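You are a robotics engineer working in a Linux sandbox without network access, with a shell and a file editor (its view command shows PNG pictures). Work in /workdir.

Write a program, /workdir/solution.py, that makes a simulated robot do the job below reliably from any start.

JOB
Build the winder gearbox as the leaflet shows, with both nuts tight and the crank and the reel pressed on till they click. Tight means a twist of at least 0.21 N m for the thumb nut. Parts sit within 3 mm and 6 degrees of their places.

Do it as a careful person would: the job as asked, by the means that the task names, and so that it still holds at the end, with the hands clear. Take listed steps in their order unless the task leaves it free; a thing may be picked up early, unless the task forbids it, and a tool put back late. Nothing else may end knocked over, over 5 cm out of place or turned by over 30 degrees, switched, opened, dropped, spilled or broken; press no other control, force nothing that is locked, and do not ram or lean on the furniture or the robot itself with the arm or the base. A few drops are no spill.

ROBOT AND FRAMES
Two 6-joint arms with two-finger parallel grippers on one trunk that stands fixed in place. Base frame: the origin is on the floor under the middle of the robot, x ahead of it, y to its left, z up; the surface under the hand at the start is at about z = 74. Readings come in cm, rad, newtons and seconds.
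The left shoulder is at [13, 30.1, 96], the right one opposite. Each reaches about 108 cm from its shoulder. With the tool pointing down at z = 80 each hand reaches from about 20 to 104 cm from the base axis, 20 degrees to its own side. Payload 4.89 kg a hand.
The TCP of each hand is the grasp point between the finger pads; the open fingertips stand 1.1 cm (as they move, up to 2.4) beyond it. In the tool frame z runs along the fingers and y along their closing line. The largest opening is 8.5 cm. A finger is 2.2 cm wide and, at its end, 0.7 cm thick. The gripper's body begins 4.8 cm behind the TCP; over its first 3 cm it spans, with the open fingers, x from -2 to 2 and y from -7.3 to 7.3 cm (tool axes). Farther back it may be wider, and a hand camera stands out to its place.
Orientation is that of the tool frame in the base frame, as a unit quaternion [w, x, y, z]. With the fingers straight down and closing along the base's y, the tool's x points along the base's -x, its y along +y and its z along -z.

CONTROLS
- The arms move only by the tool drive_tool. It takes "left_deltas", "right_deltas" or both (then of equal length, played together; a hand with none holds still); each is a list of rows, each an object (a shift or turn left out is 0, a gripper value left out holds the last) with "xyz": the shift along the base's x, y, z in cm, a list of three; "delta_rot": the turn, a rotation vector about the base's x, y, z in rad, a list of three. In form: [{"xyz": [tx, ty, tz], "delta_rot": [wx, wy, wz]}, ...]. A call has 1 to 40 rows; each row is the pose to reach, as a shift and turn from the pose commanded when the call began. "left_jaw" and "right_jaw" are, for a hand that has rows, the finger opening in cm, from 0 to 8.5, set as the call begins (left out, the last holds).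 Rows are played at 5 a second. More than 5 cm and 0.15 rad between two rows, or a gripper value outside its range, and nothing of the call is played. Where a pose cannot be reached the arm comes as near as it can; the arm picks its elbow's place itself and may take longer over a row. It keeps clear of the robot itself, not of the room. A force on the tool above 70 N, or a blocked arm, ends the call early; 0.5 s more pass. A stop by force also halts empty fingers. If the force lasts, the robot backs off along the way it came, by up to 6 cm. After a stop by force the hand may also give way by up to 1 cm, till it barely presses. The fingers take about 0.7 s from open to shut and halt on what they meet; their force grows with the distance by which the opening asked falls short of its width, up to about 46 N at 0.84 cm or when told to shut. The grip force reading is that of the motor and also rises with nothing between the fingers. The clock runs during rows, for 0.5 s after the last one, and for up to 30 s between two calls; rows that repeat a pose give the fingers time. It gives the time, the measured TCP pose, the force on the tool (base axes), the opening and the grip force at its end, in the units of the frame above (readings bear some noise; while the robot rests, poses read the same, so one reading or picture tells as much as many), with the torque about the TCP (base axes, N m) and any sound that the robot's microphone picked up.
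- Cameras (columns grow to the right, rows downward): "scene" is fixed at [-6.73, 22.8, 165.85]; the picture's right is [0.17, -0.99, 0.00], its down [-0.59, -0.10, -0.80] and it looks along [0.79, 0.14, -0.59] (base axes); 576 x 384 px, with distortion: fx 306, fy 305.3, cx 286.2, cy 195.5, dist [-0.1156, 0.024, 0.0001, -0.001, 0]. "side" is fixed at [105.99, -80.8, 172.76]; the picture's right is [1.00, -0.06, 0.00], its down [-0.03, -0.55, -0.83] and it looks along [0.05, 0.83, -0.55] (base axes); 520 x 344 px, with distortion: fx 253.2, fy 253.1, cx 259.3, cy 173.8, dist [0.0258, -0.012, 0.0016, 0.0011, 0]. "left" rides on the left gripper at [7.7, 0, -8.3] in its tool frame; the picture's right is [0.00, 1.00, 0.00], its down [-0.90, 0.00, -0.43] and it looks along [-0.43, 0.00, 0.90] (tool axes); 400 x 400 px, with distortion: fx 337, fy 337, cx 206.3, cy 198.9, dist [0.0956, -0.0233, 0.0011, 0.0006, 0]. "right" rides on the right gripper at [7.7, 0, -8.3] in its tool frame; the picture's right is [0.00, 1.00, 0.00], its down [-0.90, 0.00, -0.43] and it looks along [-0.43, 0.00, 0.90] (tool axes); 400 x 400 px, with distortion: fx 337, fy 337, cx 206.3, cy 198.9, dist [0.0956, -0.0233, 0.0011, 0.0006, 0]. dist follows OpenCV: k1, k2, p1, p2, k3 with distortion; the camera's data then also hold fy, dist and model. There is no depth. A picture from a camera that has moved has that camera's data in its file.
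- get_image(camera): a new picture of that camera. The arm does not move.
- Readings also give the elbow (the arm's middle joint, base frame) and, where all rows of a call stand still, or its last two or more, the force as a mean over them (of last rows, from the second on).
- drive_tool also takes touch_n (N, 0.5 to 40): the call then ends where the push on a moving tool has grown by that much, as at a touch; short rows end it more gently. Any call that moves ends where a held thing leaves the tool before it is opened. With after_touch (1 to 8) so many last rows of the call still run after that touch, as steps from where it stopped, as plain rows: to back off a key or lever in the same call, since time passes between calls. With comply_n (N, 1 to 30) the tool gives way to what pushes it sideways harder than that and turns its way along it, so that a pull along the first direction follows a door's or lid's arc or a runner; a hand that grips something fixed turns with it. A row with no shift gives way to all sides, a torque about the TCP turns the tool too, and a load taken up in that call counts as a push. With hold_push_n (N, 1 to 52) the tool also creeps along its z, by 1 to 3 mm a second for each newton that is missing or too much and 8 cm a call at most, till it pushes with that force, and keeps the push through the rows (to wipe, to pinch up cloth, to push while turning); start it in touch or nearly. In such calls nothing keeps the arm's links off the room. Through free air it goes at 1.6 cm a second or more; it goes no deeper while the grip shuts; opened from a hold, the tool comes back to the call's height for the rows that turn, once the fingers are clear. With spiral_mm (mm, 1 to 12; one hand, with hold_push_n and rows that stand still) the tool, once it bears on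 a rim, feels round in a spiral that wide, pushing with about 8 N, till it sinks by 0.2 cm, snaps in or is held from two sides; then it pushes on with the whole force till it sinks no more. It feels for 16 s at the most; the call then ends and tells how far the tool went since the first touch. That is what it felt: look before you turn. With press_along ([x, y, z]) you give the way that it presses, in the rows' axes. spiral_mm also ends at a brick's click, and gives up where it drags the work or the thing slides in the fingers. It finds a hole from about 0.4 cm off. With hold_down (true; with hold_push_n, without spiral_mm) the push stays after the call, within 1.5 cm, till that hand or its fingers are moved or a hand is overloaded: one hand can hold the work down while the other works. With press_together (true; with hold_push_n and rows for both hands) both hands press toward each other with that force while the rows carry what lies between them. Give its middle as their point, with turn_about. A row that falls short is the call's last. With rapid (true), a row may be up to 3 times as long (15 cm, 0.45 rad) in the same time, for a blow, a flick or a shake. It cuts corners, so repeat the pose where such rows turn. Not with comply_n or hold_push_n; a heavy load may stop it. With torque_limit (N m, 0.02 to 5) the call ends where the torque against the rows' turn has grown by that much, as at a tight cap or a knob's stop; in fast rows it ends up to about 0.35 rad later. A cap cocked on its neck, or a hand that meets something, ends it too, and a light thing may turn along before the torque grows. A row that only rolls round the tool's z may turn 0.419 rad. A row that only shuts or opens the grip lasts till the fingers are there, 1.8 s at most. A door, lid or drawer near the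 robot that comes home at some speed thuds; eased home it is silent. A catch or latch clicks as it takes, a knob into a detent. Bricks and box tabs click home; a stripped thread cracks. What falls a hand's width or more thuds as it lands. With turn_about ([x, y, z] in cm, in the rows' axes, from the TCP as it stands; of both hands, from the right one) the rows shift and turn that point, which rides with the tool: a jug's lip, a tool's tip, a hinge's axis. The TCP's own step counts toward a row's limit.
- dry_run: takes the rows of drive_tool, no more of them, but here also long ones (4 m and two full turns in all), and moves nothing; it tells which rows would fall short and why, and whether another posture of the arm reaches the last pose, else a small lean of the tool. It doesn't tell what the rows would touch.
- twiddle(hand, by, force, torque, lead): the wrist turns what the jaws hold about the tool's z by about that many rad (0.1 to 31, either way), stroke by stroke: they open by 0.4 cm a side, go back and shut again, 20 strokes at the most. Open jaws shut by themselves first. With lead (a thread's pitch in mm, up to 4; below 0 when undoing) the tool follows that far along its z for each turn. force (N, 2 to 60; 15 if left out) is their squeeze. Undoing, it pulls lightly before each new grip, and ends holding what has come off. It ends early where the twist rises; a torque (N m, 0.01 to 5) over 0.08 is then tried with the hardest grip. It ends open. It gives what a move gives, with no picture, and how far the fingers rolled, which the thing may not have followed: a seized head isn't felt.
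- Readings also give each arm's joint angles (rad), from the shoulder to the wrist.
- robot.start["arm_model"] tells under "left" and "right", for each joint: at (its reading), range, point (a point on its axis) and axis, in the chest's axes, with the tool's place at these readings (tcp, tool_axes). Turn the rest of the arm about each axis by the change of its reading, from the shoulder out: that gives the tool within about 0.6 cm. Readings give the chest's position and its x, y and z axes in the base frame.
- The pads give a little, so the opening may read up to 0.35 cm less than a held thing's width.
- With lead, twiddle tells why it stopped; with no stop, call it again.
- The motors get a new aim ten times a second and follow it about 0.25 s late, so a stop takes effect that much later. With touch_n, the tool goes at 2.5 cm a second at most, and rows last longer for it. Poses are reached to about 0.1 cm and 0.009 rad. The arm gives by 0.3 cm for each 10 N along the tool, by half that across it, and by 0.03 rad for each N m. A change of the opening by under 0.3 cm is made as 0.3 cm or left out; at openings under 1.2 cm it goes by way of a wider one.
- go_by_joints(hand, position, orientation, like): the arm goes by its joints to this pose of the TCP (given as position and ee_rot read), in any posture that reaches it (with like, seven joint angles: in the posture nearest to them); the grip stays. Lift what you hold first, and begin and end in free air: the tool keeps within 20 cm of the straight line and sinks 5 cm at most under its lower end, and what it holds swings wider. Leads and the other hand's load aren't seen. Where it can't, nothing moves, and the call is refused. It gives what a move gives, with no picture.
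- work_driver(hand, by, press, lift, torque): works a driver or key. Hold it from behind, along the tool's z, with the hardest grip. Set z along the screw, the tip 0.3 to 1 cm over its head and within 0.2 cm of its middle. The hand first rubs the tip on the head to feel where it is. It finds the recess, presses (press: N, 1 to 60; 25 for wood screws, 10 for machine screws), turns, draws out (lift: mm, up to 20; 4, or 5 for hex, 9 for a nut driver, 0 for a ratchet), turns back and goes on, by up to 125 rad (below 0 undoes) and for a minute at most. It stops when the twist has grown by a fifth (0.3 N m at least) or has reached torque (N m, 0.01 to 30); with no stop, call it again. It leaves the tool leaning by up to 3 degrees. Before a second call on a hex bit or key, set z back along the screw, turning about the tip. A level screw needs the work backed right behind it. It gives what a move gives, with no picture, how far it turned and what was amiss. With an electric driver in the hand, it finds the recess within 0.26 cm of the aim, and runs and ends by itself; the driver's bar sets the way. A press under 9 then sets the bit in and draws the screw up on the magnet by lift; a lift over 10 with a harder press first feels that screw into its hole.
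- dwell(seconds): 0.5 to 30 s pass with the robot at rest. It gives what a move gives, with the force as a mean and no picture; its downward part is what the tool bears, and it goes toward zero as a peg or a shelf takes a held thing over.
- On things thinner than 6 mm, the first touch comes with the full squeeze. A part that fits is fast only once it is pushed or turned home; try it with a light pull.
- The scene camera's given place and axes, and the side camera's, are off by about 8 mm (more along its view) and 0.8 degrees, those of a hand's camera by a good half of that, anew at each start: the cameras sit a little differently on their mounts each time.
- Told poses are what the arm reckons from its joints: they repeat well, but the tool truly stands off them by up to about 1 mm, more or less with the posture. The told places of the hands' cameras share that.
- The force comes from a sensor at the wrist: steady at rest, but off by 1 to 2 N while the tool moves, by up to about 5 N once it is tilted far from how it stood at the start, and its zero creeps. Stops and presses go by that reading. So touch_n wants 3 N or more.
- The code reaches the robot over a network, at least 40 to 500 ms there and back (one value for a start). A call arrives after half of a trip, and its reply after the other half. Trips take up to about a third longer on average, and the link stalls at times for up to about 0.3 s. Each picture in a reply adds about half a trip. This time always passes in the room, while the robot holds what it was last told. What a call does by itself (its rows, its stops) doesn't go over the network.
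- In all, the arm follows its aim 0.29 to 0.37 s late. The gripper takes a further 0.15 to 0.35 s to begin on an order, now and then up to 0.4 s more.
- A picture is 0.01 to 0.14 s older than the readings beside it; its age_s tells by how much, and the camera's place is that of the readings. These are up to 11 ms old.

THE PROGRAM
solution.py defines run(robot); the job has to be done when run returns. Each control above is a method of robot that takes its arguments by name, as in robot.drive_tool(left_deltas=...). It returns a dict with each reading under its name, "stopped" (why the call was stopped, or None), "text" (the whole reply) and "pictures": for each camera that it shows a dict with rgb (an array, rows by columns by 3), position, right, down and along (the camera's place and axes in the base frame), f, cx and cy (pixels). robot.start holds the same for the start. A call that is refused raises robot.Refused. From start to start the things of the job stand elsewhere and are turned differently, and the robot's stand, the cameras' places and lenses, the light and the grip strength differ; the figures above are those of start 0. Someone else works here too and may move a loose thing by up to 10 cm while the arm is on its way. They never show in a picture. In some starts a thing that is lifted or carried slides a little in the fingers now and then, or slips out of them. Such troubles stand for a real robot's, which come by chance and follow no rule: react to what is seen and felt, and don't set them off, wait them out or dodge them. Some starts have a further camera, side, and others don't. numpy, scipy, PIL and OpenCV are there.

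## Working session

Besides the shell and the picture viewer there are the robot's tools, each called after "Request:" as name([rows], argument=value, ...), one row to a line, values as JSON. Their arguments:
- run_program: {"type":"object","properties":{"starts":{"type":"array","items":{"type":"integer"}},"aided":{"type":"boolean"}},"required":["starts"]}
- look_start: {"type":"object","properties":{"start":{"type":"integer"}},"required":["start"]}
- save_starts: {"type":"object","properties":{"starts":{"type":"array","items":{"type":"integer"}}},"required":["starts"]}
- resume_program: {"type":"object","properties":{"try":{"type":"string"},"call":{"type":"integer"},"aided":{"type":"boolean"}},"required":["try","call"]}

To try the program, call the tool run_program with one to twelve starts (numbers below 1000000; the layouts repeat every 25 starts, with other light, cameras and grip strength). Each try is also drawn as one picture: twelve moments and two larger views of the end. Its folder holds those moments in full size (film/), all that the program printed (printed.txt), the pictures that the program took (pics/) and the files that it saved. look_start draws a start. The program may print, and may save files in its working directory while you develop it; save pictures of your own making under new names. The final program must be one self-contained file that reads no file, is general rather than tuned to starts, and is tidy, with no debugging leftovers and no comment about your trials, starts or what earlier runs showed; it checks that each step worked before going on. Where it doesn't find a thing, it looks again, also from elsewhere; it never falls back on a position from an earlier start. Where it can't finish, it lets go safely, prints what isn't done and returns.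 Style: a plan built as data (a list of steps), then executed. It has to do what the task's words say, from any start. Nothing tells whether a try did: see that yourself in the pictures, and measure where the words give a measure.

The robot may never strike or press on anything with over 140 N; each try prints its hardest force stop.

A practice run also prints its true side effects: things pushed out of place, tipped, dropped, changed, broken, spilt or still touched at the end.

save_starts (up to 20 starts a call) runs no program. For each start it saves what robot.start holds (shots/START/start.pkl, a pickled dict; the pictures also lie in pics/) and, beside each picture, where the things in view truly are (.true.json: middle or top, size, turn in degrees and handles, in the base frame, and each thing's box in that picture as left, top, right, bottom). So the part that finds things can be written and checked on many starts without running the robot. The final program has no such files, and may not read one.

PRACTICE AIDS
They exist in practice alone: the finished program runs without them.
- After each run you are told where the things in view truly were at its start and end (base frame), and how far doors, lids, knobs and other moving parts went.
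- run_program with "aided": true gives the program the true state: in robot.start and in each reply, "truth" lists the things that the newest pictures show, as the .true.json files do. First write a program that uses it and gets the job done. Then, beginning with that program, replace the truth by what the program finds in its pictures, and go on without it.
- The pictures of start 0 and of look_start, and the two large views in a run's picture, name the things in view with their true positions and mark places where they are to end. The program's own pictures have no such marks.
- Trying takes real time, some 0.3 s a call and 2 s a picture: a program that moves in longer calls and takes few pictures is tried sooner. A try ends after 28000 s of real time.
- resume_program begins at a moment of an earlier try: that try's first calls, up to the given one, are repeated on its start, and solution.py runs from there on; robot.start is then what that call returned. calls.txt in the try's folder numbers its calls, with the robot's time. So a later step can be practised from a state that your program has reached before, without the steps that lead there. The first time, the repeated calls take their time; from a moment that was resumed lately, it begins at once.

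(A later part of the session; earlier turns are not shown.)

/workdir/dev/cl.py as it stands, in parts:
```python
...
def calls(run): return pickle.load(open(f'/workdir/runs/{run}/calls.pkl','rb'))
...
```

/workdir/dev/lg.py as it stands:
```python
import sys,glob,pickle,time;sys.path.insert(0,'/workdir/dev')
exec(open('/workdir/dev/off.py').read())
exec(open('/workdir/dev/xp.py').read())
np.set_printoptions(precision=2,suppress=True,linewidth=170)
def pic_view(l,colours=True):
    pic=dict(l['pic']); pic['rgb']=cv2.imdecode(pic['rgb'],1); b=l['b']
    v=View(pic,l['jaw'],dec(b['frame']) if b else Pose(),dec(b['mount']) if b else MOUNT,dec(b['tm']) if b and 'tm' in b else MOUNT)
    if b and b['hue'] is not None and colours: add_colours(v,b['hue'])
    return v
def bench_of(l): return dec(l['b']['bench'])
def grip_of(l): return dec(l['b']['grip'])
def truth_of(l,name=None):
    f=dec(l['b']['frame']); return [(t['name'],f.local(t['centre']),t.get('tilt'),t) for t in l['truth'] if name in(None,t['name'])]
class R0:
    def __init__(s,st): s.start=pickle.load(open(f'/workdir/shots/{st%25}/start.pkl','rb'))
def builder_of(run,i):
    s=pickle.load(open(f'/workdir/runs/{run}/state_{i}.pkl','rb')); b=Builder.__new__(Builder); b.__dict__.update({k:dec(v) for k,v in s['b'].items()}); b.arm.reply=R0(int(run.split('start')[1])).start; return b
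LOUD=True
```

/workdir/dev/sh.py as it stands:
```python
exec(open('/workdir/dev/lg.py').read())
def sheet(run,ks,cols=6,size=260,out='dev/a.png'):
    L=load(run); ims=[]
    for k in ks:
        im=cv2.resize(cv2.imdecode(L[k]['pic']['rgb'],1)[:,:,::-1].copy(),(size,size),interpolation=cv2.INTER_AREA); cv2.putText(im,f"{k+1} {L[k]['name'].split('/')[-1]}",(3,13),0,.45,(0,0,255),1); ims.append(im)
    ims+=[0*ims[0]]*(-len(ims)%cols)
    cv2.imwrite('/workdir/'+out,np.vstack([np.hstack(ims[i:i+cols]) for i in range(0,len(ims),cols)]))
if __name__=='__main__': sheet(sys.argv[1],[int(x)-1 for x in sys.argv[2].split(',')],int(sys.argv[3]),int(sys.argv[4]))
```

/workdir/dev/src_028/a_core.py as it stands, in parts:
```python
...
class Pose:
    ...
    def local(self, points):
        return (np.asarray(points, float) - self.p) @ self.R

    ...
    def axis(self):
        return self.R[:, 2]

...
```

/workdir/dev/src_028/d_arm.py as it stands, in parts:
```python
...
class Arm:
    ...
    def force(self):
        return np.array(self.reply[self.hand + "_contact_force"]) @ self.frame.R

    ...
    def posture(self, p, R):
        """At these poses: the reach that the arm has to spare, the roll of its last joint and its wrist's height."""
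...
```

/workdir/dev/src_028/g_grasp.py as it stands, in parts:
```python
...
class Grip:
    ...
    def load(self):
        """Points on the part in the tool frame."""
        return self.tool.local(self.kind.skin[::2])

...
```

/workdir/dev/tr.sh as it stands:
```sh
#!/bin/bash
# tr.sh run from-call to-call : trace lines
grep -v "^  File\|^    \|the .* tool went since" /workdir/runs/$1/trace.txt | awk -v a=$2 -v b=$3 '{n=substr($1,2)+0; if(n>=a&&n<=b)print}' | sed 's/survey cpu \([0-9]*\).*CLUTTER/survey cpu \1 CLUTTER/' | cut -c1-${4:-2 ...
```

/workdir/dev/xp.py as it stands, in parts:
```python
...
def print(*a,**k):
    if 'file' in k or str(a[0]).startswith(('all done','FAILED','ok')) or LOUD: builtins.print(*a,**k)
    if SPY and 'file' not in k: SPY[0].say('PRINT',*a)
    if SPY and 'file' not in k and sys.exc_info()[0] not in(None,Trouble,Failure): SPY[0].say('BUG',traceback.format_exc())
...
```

View /workdir/dev/a.png

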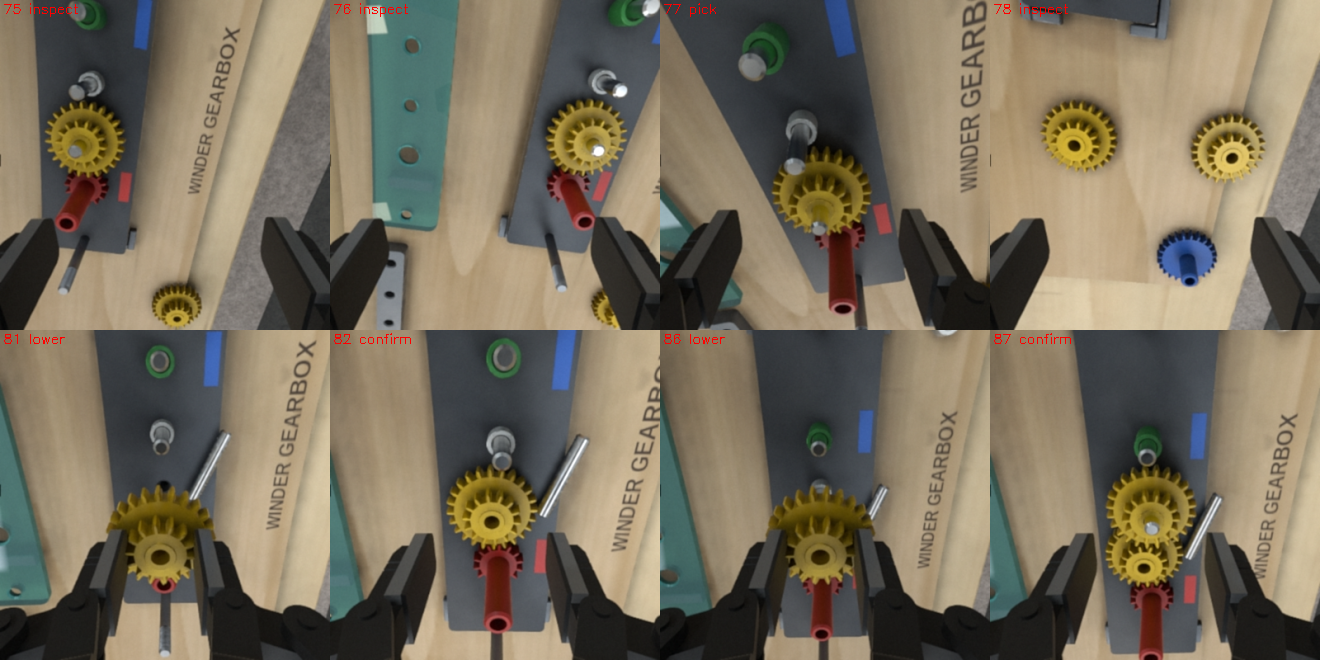

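```bash
cd /workdir; for s in 158 152 160; do echo "=== $s"; grep -h "INJECT\|PRINT" runs/029_start$s/trace.txt | cut -c1-150 | head -24; done
```

```text
=== 158
[36 t87 p14] INJECT drop at [-14.22  10.11   6.96]
[39 t91 p14] PRINT fit the axle at x = -5.7 cm: a move was cut short (injected: the held thing left the tool)
[177 t319 p42] INJECT drop at [ 4.84 -4.16  8.55]
[180 t323 p42] PRINT fit the long spacer at x = +5.7 cm: a move was cut short (injected: the held thing left the tool)
[330 t568 p77] INJECT drop at [ 3.04 -6.27 10.25]
[333 t572 p77] PRINT fit the pillar at x = -11.2 cm: a move was cut short (injected: the held thing left the tool)
[363 t660 p82] PRINT fit the pillar at x = -11.2 cm: the pillar does not go down onto its seat
[480 t1019 p106] INJECT drop at [12.32 -1.02  9.73]
[483 t1024 p106] PRINT screw on the thumb nut at x = +11.2 cm: a move was cut short (injected: the held thing left the tool)
[592 t1366 p122] PRINT press home the crank at x = -5.7 cm: the crank does not click
[622 t1419 p122] PRINT press home the crank at x = -5.7 cm: the crank does not click
[653 t1474 p122] PRINT press home the crank at x = -5.7 cm: the crank does not click
[686 t1530 p122] PRINT press home the crank at x = -5.7 cm: the crank does not click
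[718 t1585 p122] PRINT press home the crank at x = -5.7 cm: the crank does not click
[748 t1637 p122] PRINT press home the crank at x = -5.7 cm: the crank does not click
[779 t1691 p122] PRINT press home the crank at x = -5.7 cm: the crank does not click
[811 t1746 p122] PRINT press home the crank at x = -5.7 cm: the crank does not click
[843 t1801 p122] PRINT press home the crank at x = -5.7 cm: the crank does not click
[874 t1855 p122] PRINT press home the crank at x = -5.7 cm: the crank does not click
[874 t1855 p122] PRINT FAILED at 22    raise Failure("too many attempts have failed")
=== 152
[195 t387 p46] INJECT drop at [-6.16 -3.62 10.41]
[198 t392 p46] PRINT fit the double gear at x = -1.9 cm: a move was cut short (injected: the held thing left the tool)
[318 t610 p76] INJECT drop at [-27.52  -2.85   4.09]
[321 t614 p76] PRINT fit the reel gear at x = +5.7 cm: a move was cut short (injected: the held thing left the tool)
[428 t818 p100] INJECT drop at [-11.19  -0.02   9.71]
[431 t823 p100] PRINT screw on the thumb nut at x = -11.2 cm: a move was cut short (injected: the held thing left the tool)
[496 t1005 p118] PRINT screw on the thumb nut at x = -11.2 cm: the thumb nut does not go down onto its seat
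[522 t1079 p122] PRINT screw on the thumb nut at x = -11.2 cm: the thumb nut does not go down onto its seat
[551 t1180 p126] PRINT screw on the thumb nut at x = -11.2 cm: the thumb nut does not go down onto its seat
[580 t1278 p130] PRINT screw on the thumb nut at x = -11.2 cm: the thumb nut does not go down onto its seat
[598 t1311 p133] PRINT screw on the thumb nut at x = -11.2 cm: a move was cut short (stopped in row 6 (right hand): the held thing left the tool)
[626 t1404 p138] PRINT screw on the thumb nut at x = -11.2 cm: the thumb nut does not go down onto its seat
[656 t1506 p142] PRINT screw on the thumb nut at x = -11.2 cm: the thumb nut does not go down onto its seat
[682 t1582 p146] PRINT screw on the thumb nut at x = -11.2 cm: the thumb nut does not go down onto its seat
[709 t1659 p150] PRINT screw on the thumb nut at x = -11.2 cm: the thumb nut does not go down onto its seat
[709 t1659 p150] PRINT FAILED at 19    raise Failure("too many attempts have failed")
=== 160
[52 t118 p17] INJECT drop at [-4.64  1.89  6.93]
[55 t123 p17] PRINT fit the axle at x = -1.9 cm: a move was cut short (injected: the held thing left the tool)
[290 t545 p66] INJECT drop at [-1.92 -0.08  8.06]
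[293 t550 p66] PRINT fit the short spacer at x = -1.9 cm: a move was cut short (injected: the held thing left the tool)
[407 t753 p93] INJECT drop at [-0.05 -0.02 11.01]
[410 t759 p93] PRINT fit the cover at x = +0.0 cm: a move was cut short (injected: the held thing left the tool)
[472 t872 p105] INJECT drop at [-11.22   0.02   9.74]
[475 t877 p105] PRINT screw on the thumb nut at x = -11.2 cm: a move was cut short (injected: the held thing left the tool)
[524 t1013 p115] PRINT screw on the thumb nut at x = -11.2 cm: the thumb nut does not go down onto its seat
[554 t1108 p119] PRINT screw on the thumb nut at x = -11.2 cm: the thumb nut does not go down onto its seat
[584 t1209 p123] PRINT screw on the thumb nut at x = -11.2 cm: the thumb nut does not go down onto its seat
[614 t1306 p127] PRINT screw on the thumb nut at x = -11.2 cm: the thumb nut does not go down onto its seat
[644 t1404 p131] PRINT screw on the thumb nut at x = -11.2 cm: the thumb nut does not go down onto its seat
[670 t1479 p135] PRINT screw on the thumb nut at x = -11.2 cm: the thumb nut does not go down onto its seat
[698 t1562 p139] PRINT screw on the thumb nut at x = -11.2 cm: the thumb nut does not go down onto its seat
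[728 t1661 p143] PRINT screw on the thumb nut at x = -11.2 cm: the thumb nut does not go down onto its seat
[755 t1739 p147] PRINT screw on the thumb nut at x = -11.2 cm: the thumb nut does not go down onto its seat
[755 t1739 p147] PRINT FAILED at 19    raise Failure("too many attempts have failed")
```

```bash
cd /workdir; dev/tr.sh 029_start158 325 400 230; echo; dev/tr.sh 029_start152 425 500 230
```

```text
[328 t565 p77]   picked w1.76 pitch0 rest0 true1 rough0 tip[ 0.02 -0.09  1.3 ]
[330 t568 p77] INJECT drop at [ 3.04 -6.27 10.25]
[331 t570 p77]   ! drive_tool heard: thud
[333 t572 p77] PRINT fit the pillar at x = -11.2 cm: a move was cut short (injected: the held thing left the tool)
[333 t572 p77]   RECOVER [-8.36 -1.19 12.69] F[-0.1 -0.1  0.2] w0.00 | 
[338 t579 p78]   look_round pillar [-8.3  -1.26 10.5 ] T0 s1.00 -> pillar [30.2  -9.56  1.55] T0 s0.95 truth-est [-0.   -0.02 -0.06] T0; pillar [ 1.32 -5.34  1.55] T0 s0.88 truth-est [ 0.01 -0.04 -0.06] T0; pillar [-10.16  11.01  
[342 t586 p80]   inspect pillar [ 1.32 -5.34  1.55] T0 s0.88 -> pillar [ 1.33 -5.36  1.55] T0 s0.92 truth-est [ 0.01 -0.03 -0.06] T0
[348 t597 p81]   picked w1.80 pitch0 rest0 true1 rough0 tip[0.01 0.02 1.17]
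[351 t602 p82]   held truth-est [-0.06 -0.12  0.03] T0
[351 t602 p82]   slide [0.05 0.64]
[353 t609 p82]   down? h-seat 2.18 xy [-0.02 -0.01] F[ 0.1 -0.2  1.3] w1.80 | stopped in row 21 (left hand): the force on the tool changed by 
[355 t616 p82]   down? h-seat 2.09 xy [-0.02 -0.01] F[-0.4 -0.4  1.2] w1.80 | stopped in row 3 (left hand): the force on the tool changed by a
[357 t621 p82]   down? h-seat 1.01 xy [-0.03 -0.07] F[-0.3  0.3  1.1] w1.80 | stopped in row 3 (left hand): the force on the tool changed by a
[360 t641 p82]   down? h-seat 0.93 xy [ 0.03 -0.  ] F[-10.   -0.9  -0.1] w1.80 | 
[361 t642 p82]   down? h-seat 0.95 xy [0.04 0.04] F[-0.6  0.1  0.7] w1.80 | stopped in row 3 (left hand): the force on the tool changed by a
[363 t660 p82]   down? h-seat 0.78 xy [-0.04 -0.01] F[-8.1  3.9  2.1] w1.80 | 
[363 t660 p82] PRINT fit the pillar at x = -11.2 cm: the pillar does not go down onto its seat
[363 t660 p82]   RECOVER [-11.22   0.11   6.39] F[-8.1  3.9  2.1] w1.80 | 
[374 t678 p84]   inspect pillar [-11.2    0.     3.55] T0 s0.60 -> None truth-est [-8.69  0.8  -2.06] T0
[378 t684 p86]   inspect pillar [-19.84   0.88   1.56] T0 s1.00 -> pillar [-19.83   0.91   1.55] T0 s0.93 truth-est [-0.06 -0.11 -0.06] T0
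[384 t694 p87]   picked w1.80 pitch0 rest0 true1 rough0 tip[ 0.03 -0.04  0.85]
[387 t698 p88]   held truth-est [-0.05 -0.14  0.02] T0
[387 t698 p88]   slide [0.03 0.61]
[389 t702 p88]   down? h-seat 5.08 xy [ 0.03 -0.06] F[1.6 0.4 0.7] w1.80 | stopped in row 6 (left hand): the force on the tool changed by as m
[394 t710 p89]   left truth-est [ 0.08 -0.17 -0.06] T0
[394 t710 p89] STEP 16 fit the pillar at x = +11.2 cm
[399 t718 p91]   inspect pillar [30.2  -9.56  1.55] T0 s0.95 -> pillar [30.21 -9.56  1.55] T0 s0.94 truth-est [-0.02 -0.02 -0.06] T0

[426 t814 p100]   picked w2.76 pitch0 rest0 true1 rough0 tip[ 0.01 -0.02  0.51]
[428 t818 p100] INJECT drop at [-11.19  -0.02   9.71]
[431 t823 p100] PRINT screw on the thumb nut at x = -11.2 cm: a move was cut short (injected: the held thing left the tool)
[431 t823 p100]   RECOVER [-11.16   0.05  11.87] F[ 1.  -0.7  0.1] w0.00 | 
[436 t830 p101]   look_round thumb nut [-11.17   0.03   9.72] T0 s1.00 -> thumb nut [34.7  -0.56  0.17] T54 s0.80 truth-est [ 0.04 -0.09  0.04] T51; thumb nut [-16.42  12.89   1.95] T0 s0.65 truth-est [  5.16 -12.89   5.26] T0; th
[452 t857 p109]   survey cpu 20 CLUTTER [([40.0, 18.0], [7.9, 4.9, 3.9])]
[456 t885 p111]   inspect thumb nut [-11.2   0.    7.2] T0 s0.60 -> None truth-est [-0.06 -0.01  0.01] T0
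[460 t894 p113]   inspect thumb nut [34.69 -0.55  0.07] T57 s0.84 -> thumb nut [34.73 -0.57  0.23] T53 s0.77 truth-est [ 0.01 -0.08 -0.01] T51
[466 t905 p114]   picked w2.76 pitch60 rest0 true0 rough0 tip[ 0.75 -0.24  1.55]
[477 t925 p116]   inspect thumb nut [27.92  5.01  0.77] T0 s1.00 -> thumb nut [27.95  5.05  0.75] T0 s0.94 truth-est [-0.11 -0.1  -0.04] T0
[483 t936 p117]   picked w2.76 pitch0 rest0 true1 rough0 tip[-0.03  0.01  0.47]
[486 t942 p118]   held truth-est [-0.03 -0.06 -0.04] T0
[486 t942 p118]   slide [0.06 0.53]
[488 t946 p118]   down? h-seat 1.48 xy [-0.04  0.05] F[-0.1 -0.1  0.7] w2.76 | stopped in row 4 (right hand): the force on the tool changed by 
[490 t964 p118]   down? h-seat 1.48 xy [0.04 0.02] F[ 0.2 -0.3  2.3] w2.76 | 
[491 t966 p118]   down? h-seat 1.48 xy [0.05 0.02] F[ 0.2 -0.7  1.2] w2.76 | stopped in row 3 (right hand): the force on the tool changed by 
[493 t984 p118]   down? h-seat 1.46 xy [ 0.71 -0.23] F[-1.   0.7  2. ] w2.76 | 
[494 t986 p118]   down? h-seat 1.46 xy [ 0.73 -0.25] F[-0.4 -0.4  0.5] w2.76 | stopped in row 3 (right hand): the force on the tool changed by 
[496 t1005 p118]   down? h-seat 1.45 xy [ 1.34 -0.46] F[-0.2  0.9  2.8] w2.76 | 
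[496 t1005 p118] PRINT screw on the thumb nut at x = -11.2 cm: the thumb nut does not go down onto its seat
[496 t1005 p118]   RECOVER [-9.87 -0.5  10.76] F[-0.2  0.9  2.8] w2.76 | 
```

```bash
cd /workdir; python3 dev/sh.py 029_start158 76,77,78,79,81,82,83,88 4 330; python3 - <<'E'
import sys; sys.argv=['x']
exec(open('/workdir/dev/sh.py').read().replace("if __name__","if 0 and __name__"))
sheet('029_start152',[100,109,110,117],4,330,'dev/b.png')
a,b=cv2.imread('dev/a.png'),cv2.imread('dev/b.png'); cv2.imwrite('dev/a.png',np.vstack([a,b]))
E
```

```text
(no output)
```

View /workdir/dev/a.png

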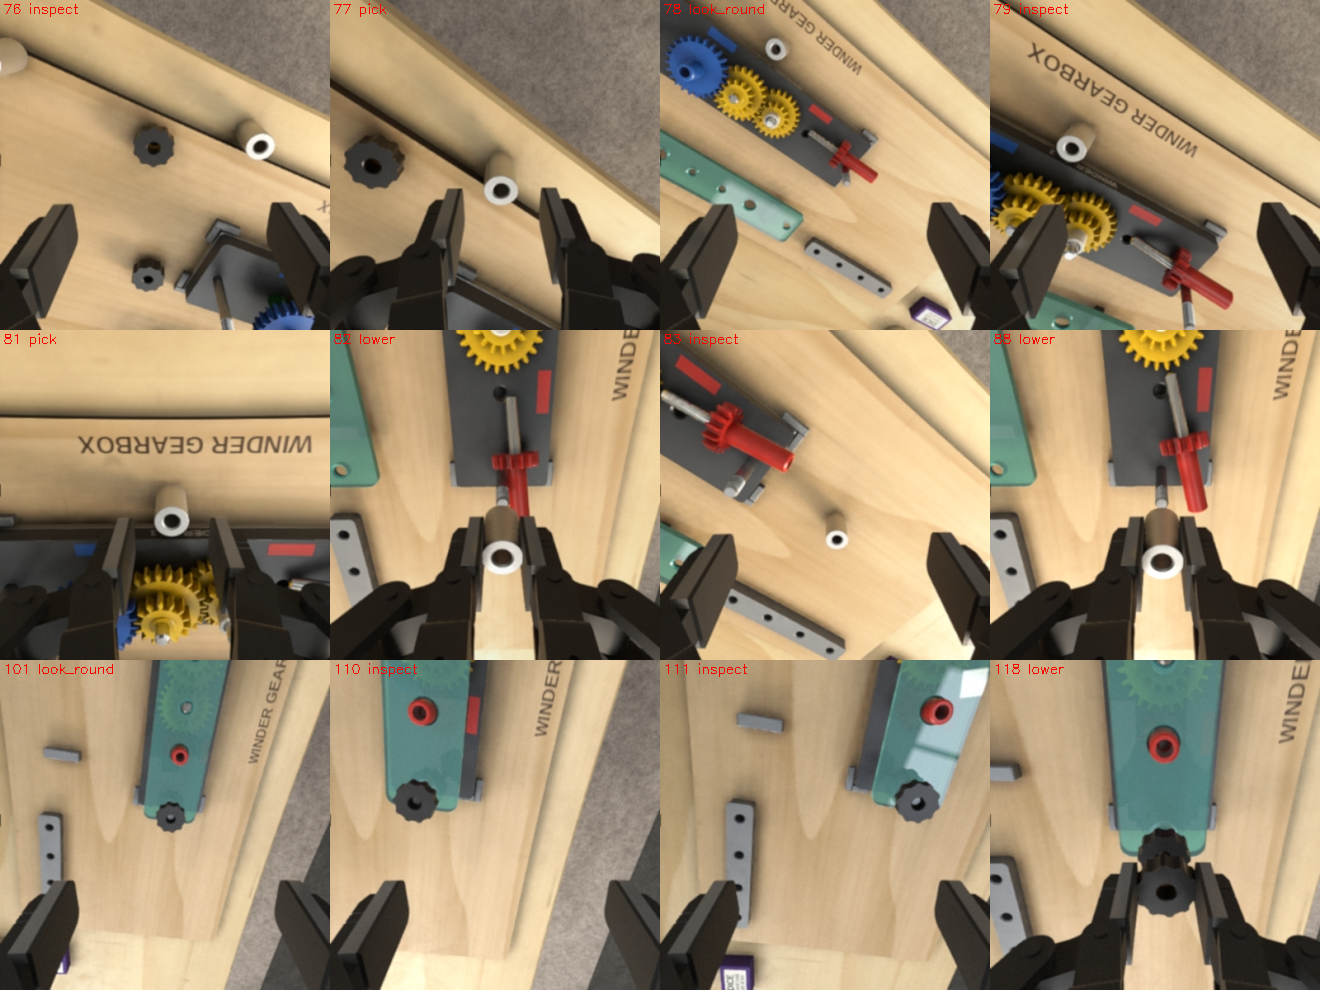

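```bash
cd /workdir; dev/tr.sh 029_start158 255 330 200; python3 dev/sh.py 029_start158 62,63,64,65,66,67,68,69,70,71,72,73,74,75,76 5 280
```

```text
[263 t463 p61]   inspect double gear [-27.97  -4.99   1.1 ] T0 s1.00 -> double gear [-27.96  -4.95   1.  ] T0 s0.82 truth-est [-0.05 -0.13 -0.01] T0
[269 t472 p62]   picked w3.16 pitch0 rest0 true1 rough0 tip[-0.05 -0.04  1.25]
[272 t477 p63]   held truth-est [-0.02 -0.06  0.05] T0
[272 t477 p63]   slide [0.13 0.65]
[274 t483 p63]   down? h-seat -0.07 xy [-0.05  0.06] F[ 0.5 -0.2  0.9] w3.16 | stopped in row 20 (left hand): the force on the tool changed by 
[278 t488 p64]   left truth-est [-0.08 -0.08 -0.01] T0
[278 t488 p64] STEP 13 fit the short spacer at x = -1.9 cm
[283 t495 p66]   inspect short spacer [31.4   4.93  0.5 ] T0 s0.88 -> short spacer [31.38  4.95  0.5 ] T0 s0.92 truth-est [-0.01 -0.03 -0.01] T0
[289 t505 p67]   picked w1.40 pitch0 rest0 true1 rough0 tip[-0.01 -0.04  0.19]
[292 t510 p68]   held truth-est [-0.04 -0.08  0.08] T0
[294 t515 p68]   down? h-seat -0.08 xy [ 0. -0.] F[-0.2 -0.4  0.7] w1.40 | stopped in row 14 (left hand): the force on the tool changed by 
[298 t519 p69]   left truth-est [-0.1  -0.09 -0.01] T0
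[298 t519 p69] STEP 14 fit the reel gear at x = +5.7 cm
[303 t526 p71]   inspect reel gear [-9.32 -9.13  1.55] T0 s0.81 -> reel gear [-9.31 -9.09  1.55] T0 s0.82 truth-est [-0.03 -0.07 -0.06] T0
[309 t536 p72]   picked w1.32 pitch0 rest0 true1 rough0 tip[-0.06  0.03  1.28]
[312 t540 p73]   held truth-est [-0.02 -0.07 -0.05] T0
[312 t540 p73]   slide [0.17 0.6 ]
[314 t545 p73]   down? h-seat 0.05 xy [-0.01  0.01] F[-0.4  0.2  1.6] w1.32 | stopped in row 15 (left hand): the force on the tool changed by 
[318 t549 p74]   left truth-est [-0.06 -0.08 -0.06] T0
[318 t549 p74] STEP 15 fit the pillar at x = -11.2 cm
[322 t555 p76]   inspect pillar [ 14.39 -11.25   0.55] T0 s0.91 -> pillar [ 14.39 -11.29   0.55] T0 s0.93 truth-est [ 0.04 -0.09 -0.06] T0
[328 t565 p77]   picked w1.76 pitch0 rest0 true1 rough0 tip[ 0.02 -0.09  1.3 ]
[330 t568 p77] INJECT drop at [ 3.04 -6.27 10.25]
```

View /workdir/dev/a.png

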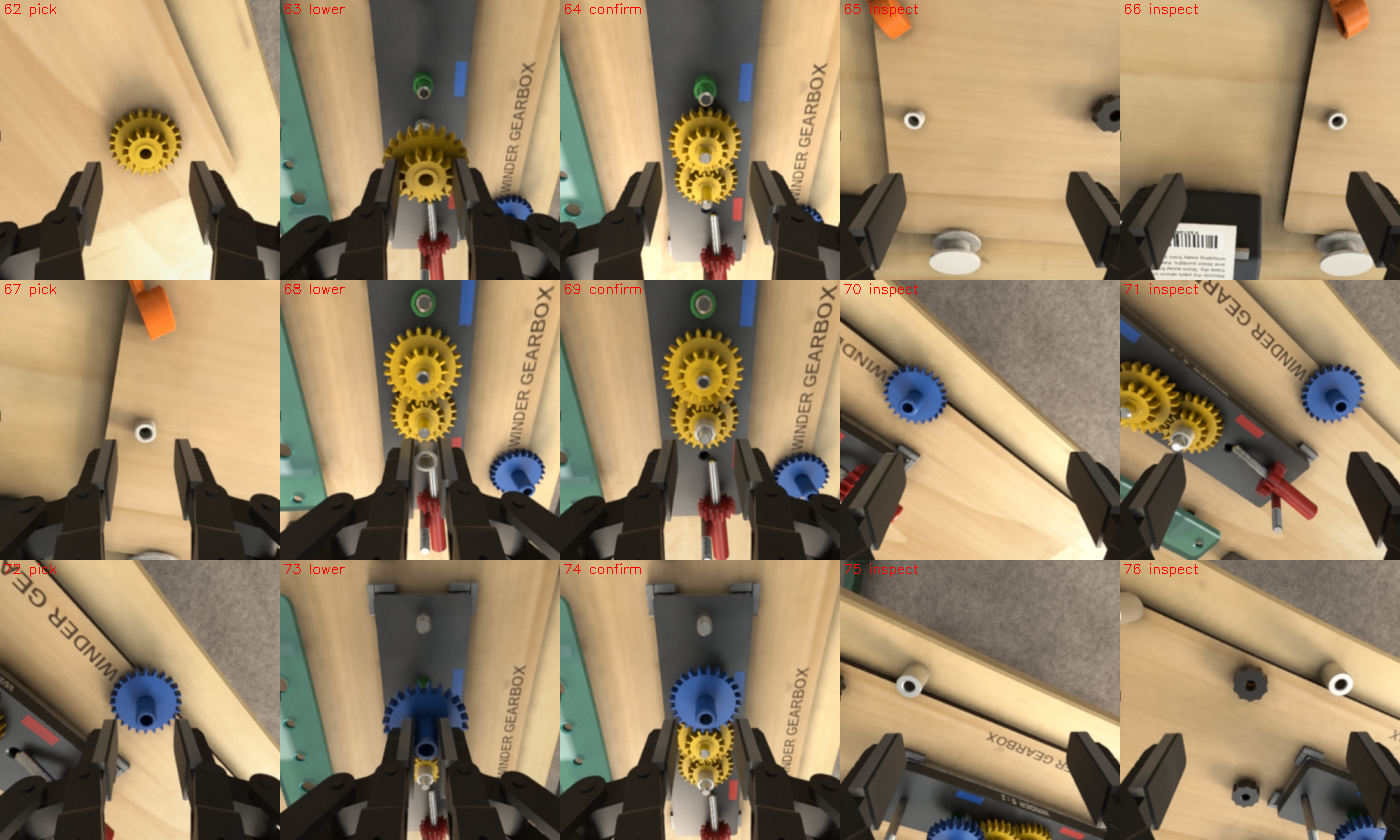

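```bash
cd /workdir; dev/tr.sh 029_start158 200 263 200; python3 - <<'E'
exec(open('/workdir/dev/lg.py').read())
C=pickle.load(open('runs/029_start158/calls.pkl','rb')); b=builder_of('029_start158',12); f=b.arm.frame
for n,st,tag,name,kw,o in C:
    if 228<=n<=262:
        b.arm.reply=o; P=b.arm.pose; sp,roll,h=b.arm.posture(P.p,P.R)
        print(n,tag[-28:],P.p.round(1),'axis',P.axis.round(2),f'spare{sp:.0f} roll{roll:.1f} h{h:.1f}',b.arm.force.round(1),'elbow',f.local(o['left_elbow']).round(),str(o['stopped'])[:30])
L=load('029_start158')
for l in L[50:64]: print(l['n'],[(t[1].round(1).tolist(),t[2]) for t in truth_of(l,'crank gear')])
E
```

```text
[206 t368 p48]   inspect long spacer [21.95 -1.05  1.11] T20 s1.00 -> long spacer [22.01 -0.58  1.  ] T0 s0.84 truth-est [-0.04 -0.1  -0.01] T180
[212 t377 p49]   picked w1.40 pitch0 rest0 true1 rough0 tip[-0.01 -0.08  0.22]
[215 t382 p50]   held truth-est [-0.01 -0.01 -0.02] T180
[215 t382 p50]   slide [0.09 0.66]
[217 t389 p50]   down? h-seat 0.04 xy [-0.01 -0.01] F[-0.   0.1  1.3] w1.40 | stopped in row 25 (left hand): the force on the tool changed by 
[221 t393 p51]   left truth-est [-0.06 -0.08 -0.01] T180
[221 t393 p51] STEP 11 fit the double gear at x = -1.9 cm
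[226 t400 p53]   inspect double gear [-19.55   5.01   1.  ] T0 s0.84 -> double gear [-19.52   5.     1.  ] T0 s0.83 truth-est [-0.02 -0.17 -0.01] T0
[232 t410 p54]   picked w3.16 pitch0 rest0 true1 rough0 tip[-0.09 -0.01  1.23]
[235 t414 p55]   held truth-est [-0.05 -0.02 -0.  ] T0
[235 t414 p55]   slide [0.15 0.67]
[237 t421 p55]   down? h-seat 0.01 xy [ 0. -0.] F[-0.6 -0.1  0.6] w3.16 | stopped in row 25 (left hand): the force on the tool changed by 
[241 t425 p56]   left truth-est [-0.03 -0.02 -0.01] T0
[241 t425 p56] STEP 12 fit the double gear at x = +1.9 cm
[246 t432 p58]   inspect double gear [-33.18 -10.51   0.85] T24 s0.81 -> double gear [-33.19 -10.55   0.86] T21 s0.77 truth-est [-0.04 -0.06 -0.07] T21
[252 t445 p59]   picked w5.16 pitch0 rest0 true0 rough0 tip[-0.47  0.23 -0.04]
[263 t463 p61]   inspect double gear [-27.97  -4.99   1.1 ] T0 s1.00 -> double gear [-27.96  -4.95   1.  ] T0 s0.82 truth-est [-0.05 -0.13 -0.01] T0
229 fit/fetch/pick/pick [-19.5   5.    6.6] axis [-0. -0. -1.] spare5 roll-0.1 h30.7 [-0.1  0.4  0.2] elbow [  9. -36.  39.] None
230 fit/fetch/pick/pick [-19.5   5.    3.6] axis [-0. -0. -1.] spare5 roll-0.1 h27.8 [0.2 0.1 0.3] elbow [  9. -35.  38.] None
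231 fit/fetch/pick/pick [-19.5   5.    3.6] axis [-0. -0. -1.] spare5 roll-0.1 h27.8 [0.1 0.1 0.6] elbow [  9. -35.  38.] None
232 fit/fetch/pick/pick [-19.5   5.    5.1] axis [-0. -0. -1.] spare5 roll-0.1 h29.2 [-0.   0.3 -0.5] elbow [  9. -36.  39.] None
233 fit/lower/travel [-19.5   5.   13.1] axis [-0. -0. -1.] spare3 roll-0.1 h37.3 [ 0.3  0.1 -0.5] elbow [ 10. -36.  41.] None
234 fit/lower/travel [-2.   0.  11.2] axis [ 0.  0. -1.] spare18 roll-0.8 h35.4 [-0.1 -0.1 -0.2] elbow [ 20. -41.  54.] None
236 fit/lower [-2.   0.1  9.9] axis [-0.01 -0.   -1.  ] spare19 roll-0.8 h34.1 [-0.2  0.1  0. ] elbow [ 20. -40.  53.] None
237 fit/lower [-2.   0.   5.6] axis [-0.01 -0.   -1.  ] spare19 roll-0.8 h29.8 [-0.6 -0.1  0.6] elbow [ 18. -39.  52.] stopped in row 25 (left hand):
238 fit/let_go [-2.   0.   5.6] axis [-0.01 -0.   -1.  ] spare19 roll-0.8 h29.8 [-0.4  0.2 -0.1] elbow [ 18. -39.  52.] None
239 fit/let_go/withdraw [-2.   0.1  6.6] axis [-0.01 -0.   -1.  ] spare19 roll-0.8 h30.8 [ 0.1 -0.1 -0.7] elbow [ 19. -40.  52.] None
240 fit/let_go/withdraw [-2.   0.   8.6] axis [-0.01 -0.   -1.  ] spare19 roll-0.8 h32.8 [-0.1  0.3 -0.7] elbow [ 19. -40.  53.] None
242 /find/inspect/inspect/travel [-2.   0.  10.5] axis [-0.01 -0.   -1.  ] spare18 roll-0.8 h34.7 [-0.1  0.1 -0.4] elbow [ 20. -41.  54.] None
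243 /find/inspect/inspect/travel [-37.1 -14.7   9.8] axis [ 0. -0. -1.] spare3 roll0.2 h34.0 [-0.1 -0.2  0.1] elbow [  3. -45.  39.] None
245 /find/inspect/inspect/travel [-30.4  -5.5   9.7] axis [-0.01  0.   -1.  ] spare4 roll0.1 h33.8 [-0.1  0.1 -0.4] elbow [  5. -41.  40.] None
247 fit/fetch/pick/pick/travel [-33.4 -11.6   4.8] axis [ 0.08  0.35 -0.93] spare8 roll1.4 h26.9 [ 0.4 -0.6  0.6] elbow [  4. -48.  42.] None
249 fit/fetch/pick/pick [-33.5 -11.5   4.8] axis [ 0.09  0.34 -0.94] spare8 roll1.5 h27.0 [ 0.4 -0.5  0.6] elbow [  4. -48.  42.] None
250 fit/fetch/pick/pick [-33.2 -10.5   2. ] axis [ 0.09  0.34 -0.94] spare8 roll1.5 h24.2 [ 0.5 -0.6  0.5] elbow [  3. -47.  40.] None
251 fit/fetch/pick/pick [-33.1 -10.5   2. ] axis [ 0.08  0.35 -0.93] spare8 roll1.5 h24.1 [ 0.4 -0.3  1. ] elbow [  3. -47.  40.] None
252 fit/fetch/pick/pick [-33.2 -10.5   3.5] axis [ 0.08  0.35 -0.93] spare8 roll1.5 h25.6 [0.4 0.1 0. ] elbow [  3. -47.  41.] None
253 fit/fetch/put_down/travel [-33.1 -10.5   4.5] axis [ 0.08  0.35 -0.93] spare8 roll1.5 h26.6 [ 0.6 -0.4 -0.1] elbow [  4. -47.  42.] None
254 fit/fetch/put_down/travel [-27.7  -4.6   4.6] axis [ 0.01  0.01 -1.  ] spare6 roll1.5 h28.8 [-0.1 -0.5 -0.6] elbow [  6. -41.  40.] None
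255 fit/fetch/put_down [-27.8  -4.6   2.1] axis [ 0.01  0.01 -1.  ] spare6 roll1.5 h26.3 [0.1 0.  0.3] elbow [  6. -40.  39.] stopped in row 12 (left hand):
256 fit/fetch/put_down [-27.8  -4.6   2.1] axis [ 0.01  0.01 -1.  ] spare6 roll1.5 h26.3 [-0.1 -0.4  0. ] elbow [  6. -40.  39.] None
257 fit/fetch/put_down/withdraw [-27.8  -4.6   3.1] axis [ 0.    0.01 -1.  ] spare6 roll1.5 h27.3 [-0.1 -0.3  0. ] elbow [  6. -40.  39.] None
258 fit/fetch/put_down/withdraw [-27.8  -4.6   5.2] axis [ 0.01  0.01 -1.  ] spare6 roll1.5 h29.4 [-0.1 -0.1 -0.2] elbow [  6. -41.  40.] None
259 /find/inspect/inspect/travel [-27.8  -4.5   6.1] axis [ 0.    0.01 -1.  ] spare6 roll1.5 h30.3 [-0.1  0.1 -0.2] elbow [  6. -41.  40.] None
260 /find/inspect/inspect/travel [-32.3  -8.8  10. ] axis [ 0.  0. -1.] spare4 roll0.2 h34.2 [-0.1 -0.1  0. ] elbow [  5. -43.  40.] None
262 /find/inspect/inspect/travel [-24.8  -0.2  10. ] axis [-0.  0. -1.] spare4 roll0.1 h34.2 [-0.2 -0.4 -0.2] elbow [  8. -39.  41.] None
221 [([-11.8, -1.2, 4.1], 76)]
224 [([-11.8, -1.2, 4.1], 76)]
226 [([-11.8, -1.2, 4.1], 76)]
228 [([-11.8, -1.2, 4.1], 76)]
235 [([-11.8, -1.2, 4.1], 76)]
241 [([-11.8, -1.2, 4.1], 76)]
244 [([-11.8, -1.2, 4.1], 76)]
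246 [([-11.8, -1.2, 4.1], 76)]
248 [([-11.8, -1.2, 4.1], 76)]
261 [([-11.8, -1.2, 4.1], 76)]
263 [([-11.8, -1.2, 4.1], 76)]
265 [([-11.8, -1.2, 4.1], 76)]
272 [([-11.8, -1.2, 4.1], 76)]
278 [([-11.8, -1.2, 4.1], 76)]
```

```bash
cd /workdir; dev/tr.sh 029_start158 170 206 200; python3 - <<'E'
exec(open('/workdir/dev/lg.py').read())
C=pickle.load(open('runs/029_start158/calls.pkl','rb')); b=builder_of('029_start158',10); f=b.arm.frame
for n,st,tag,name,kw,o in C:
    if 186<=n<=204:
        b.arm.reply=o; P=b.arm.pose; sp,roll,h=b.arm.posture(P.p,P.R)
        print(n,tag[-22:],P.p.round(1),'axis',P.axis.round(2),f'spare{sp:.0f} roll{roll:.1f} h{h:.1f}',b.arm.force.round(1),'elbow',f.local(o['left_elbow']).round(),np.round(o['left_joint angles'],2))
L=load('029_start158')
for l in L[40:50]: print(l['n'],[(t[1].round(1).tolist(),t[2]) for t in truth_of(l,'crank gear')])
E
python3 dev/sh.py 029_start158 43,45,46,47,50 5 280
```

```text
[175 t316 p42]   picked w1.40 pitch0 rest0 true1 rough0 tip[-0.    0.04  0.23]
[177 t319 p42] INJECT drop at [ 4.84 -4.16  8.55]
[180 t323 p42] PRINT fit the long spacer at x = +5.7 cm: a move was cut short (injected: the held thing left the tool)
[180 t323 p42]   RECOVER [ 5.71 -0.06 10.23] F[-0.7 -0.1  0.6] w0.00 | 
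[185 t330 p43]   look_round long spacer [ 5.74 -0.03  8.55] T0 s1.00 -> long spacer [ 3.54 -1.72  2.68] T90 s0.69 truth-est [-0.01 -0.19  0.01] T90
[189 t336 p45]   inspect long spacer [ 3.54 -1.72  2.68] T90 s0.69 -> long spacer [ 3.44 -1.78  2.68] T90 s0.73 truth-est [ 0.08 -0.13  0.01] T90
[195 t346 p46]   picked w1.40 pitch80 rest20 true0 rough0 tip[ 0.28 -0.08  1.24]
[206 t368 p48]   inspect long spacer [21.95 -1.05  1.11] T20 s1.00 -> long spacer [22.01 -0.58  1.  ] T0 s0.84 truth-est [-0.04 -0.1  -0.01] T180
186 inspect/inspect/travel [-1.8 -4.  11.5] axis [-0.   -0.01 -1.  ] spare22 roll0.3 h35.7 [-0.2 -0.1  0.2] elbow [ 21. -43.  56.] [-0.02  0.62  0.    1.49  2.1   1.58 -0.28]
188 inspect/inspect/travel [ 8.1  1.7 11.5] axis [ 0.  0. -1.] spare22 roll0.1 h35.6 [-0.3 -0.   0.4] elbow [ 24. -41.  56.] [ 0.14  0.61  0.    1.5   2.11  1.57 -0.11]
190 fetch/pick/pick/travel [ 4.4 -2.5  7.7] axis [-0.14  0.11 -0.98] spare29 roll-0.2 h29.8 [-0.1 -0.1  0.3] elbow [ 23. -43.  56.] [0.08 0.58 0.   1.73 2.49 1.61 0.18]
192 fit/fetch/pick/pick [ 4.5 -2.5  7.7] axis [-0.15  0.09 -0.98] spare28 roll-0.3 h29.9 [-0.1 -0.1  0.5] elbow [ 23. -43.  56.] [0.08 0.59 0.   1.73 2.48 1.62 0.29]
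193 fit/fetch/pick/pick [ 4.  -2.2  4.8] axis [-0.15  0.09 -0.98] spare28 roll-0.3 h26.9 [-1.2 -2.5  1.8] elbow [ 22. -41.  55.] [0.08 0.64 0.   1.72 2.54 1.62 0.29]
194 fit/fetch/pick/pick [ 4.  -2.2  4.8] axis [-0.15  0.09 -0.98] spare28 roll-0.3 h26.9 [-0.1 -0.4  0.8] elbow [ 22. -41.  55.] [0.08 0.64 0.   1.72 2.54 1.62 0.29]
195 fit/fetch/pick/pick [ 4.  -2.2  6.3] axis [-0.15  0.09 -0.98] spare28 roll-0.3 h28.4 [-0.1 -0.1  0. ] elbow [ 23. -42.  56.] [0.08 0.62 0.   1.72 2.51 1.62 0.29]
196 /fetch/put_down/travel [ 4.  -2.1 12. ] axis [-0.15  0.09 -0.98] spare27 roll-0.3 h34.2 [-0.4  0.1 -0.2] elbow [ 25. -44.  58.] [0.08 0.53 0.   1.68 2.38 1.62 0.29]
197 /fetch/put_down/travel [22.6  0.6  5. ] axis [-0.33 -0.8  -0.5 ] spare7 roll0.4 h25.2 [-1.4 -0.  -0.7] elbow [ 29. -24.  40.] [ 0.53  1.1   0.    0.86  1.02  2.12 -0.36]
198 fit/fetch/put_down [22.5  0.6  2.4] axis [-0.33 -0.8  -0.5 ] spare7 roll0.4 h22.6 [-1.9  0.2 -0.5] elbow [ 29. -23.  39.] [ 0.53  1.14  0.    0.86  1.05  2.12 -0.36]
199 fit/fetch/put_down [22.5  0.6  2.4] axis [-0.33 -0.8  -0.5 ] spare7 roll0.4 h22.6 [-1.9  0.1 -0.8] elbow [ 29. -23.  39.] [ 0.53  1.14  0.    0.86  1.06  2.12 -0.36]
200 etch/put_down/withdraw [22.9  1.4  2.9] axis [-0.33 -0.8  -0.5 ] spare7 roll0.4 h23.1 [-1.7 -0.4 -0.7] elbow [ 29. -23.  38.] [ 0.54  1.15  0.    0.81  1.02  2.12 -0.35]
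201 etch/put_down/withdraw [23.6  2.9  3.9] axis [-0.33 -0.8  -0.5 ] spare5 roll0.3 h24.2 [-2.3 -0.4 -1.1] elbow [ 29. -23.  37.] [ 0.55  1.19  0.    0.71  0.95  2.11 -0.35]
202 inspect/inspect/travel [23.5  3.   5.9] axis [-0.33 -0.8  -0.5 ] spare5 roll0.3 h26.1 [-1.6  0.1 -1.2] elbow [ 30. -23.  38.] [ 0.55  1.17  0.    0.7   0.92  2.11 -0.35]
203 inspect/inspect/travel [16.3 -1.8 10. ] axis [ 0. -0. -1.] spare28 roll0.3 h34.3 [0.4 0.5 0.1] elbow [ 28. -43.  58.] [ 0.22  0.51  0.    1.72  2.22  1.57 -0.3 ]
169 [([-11.8, -1.2, 4.1], 76)]
171 [([-11.8, -1.2, 4.1], 76)]
185 [([-11.8, -1.2, 4.1], 76)]
187 [([-11.8, -1.2, 4.1], 76)]
189 [([-11.8, -1.2, 4.1], 76)]
191 [([-11.8, -1.2, 4.1], 76)]
204 [([-11.8, -1.2, 4.1], 76)]
206 [([-11.8, -1.2, 4.1], 76)]
208 [([-11.8, -1.2, 4.1], 76)]
215 [([-11.8, -1.2, 4.1], 76)]
```

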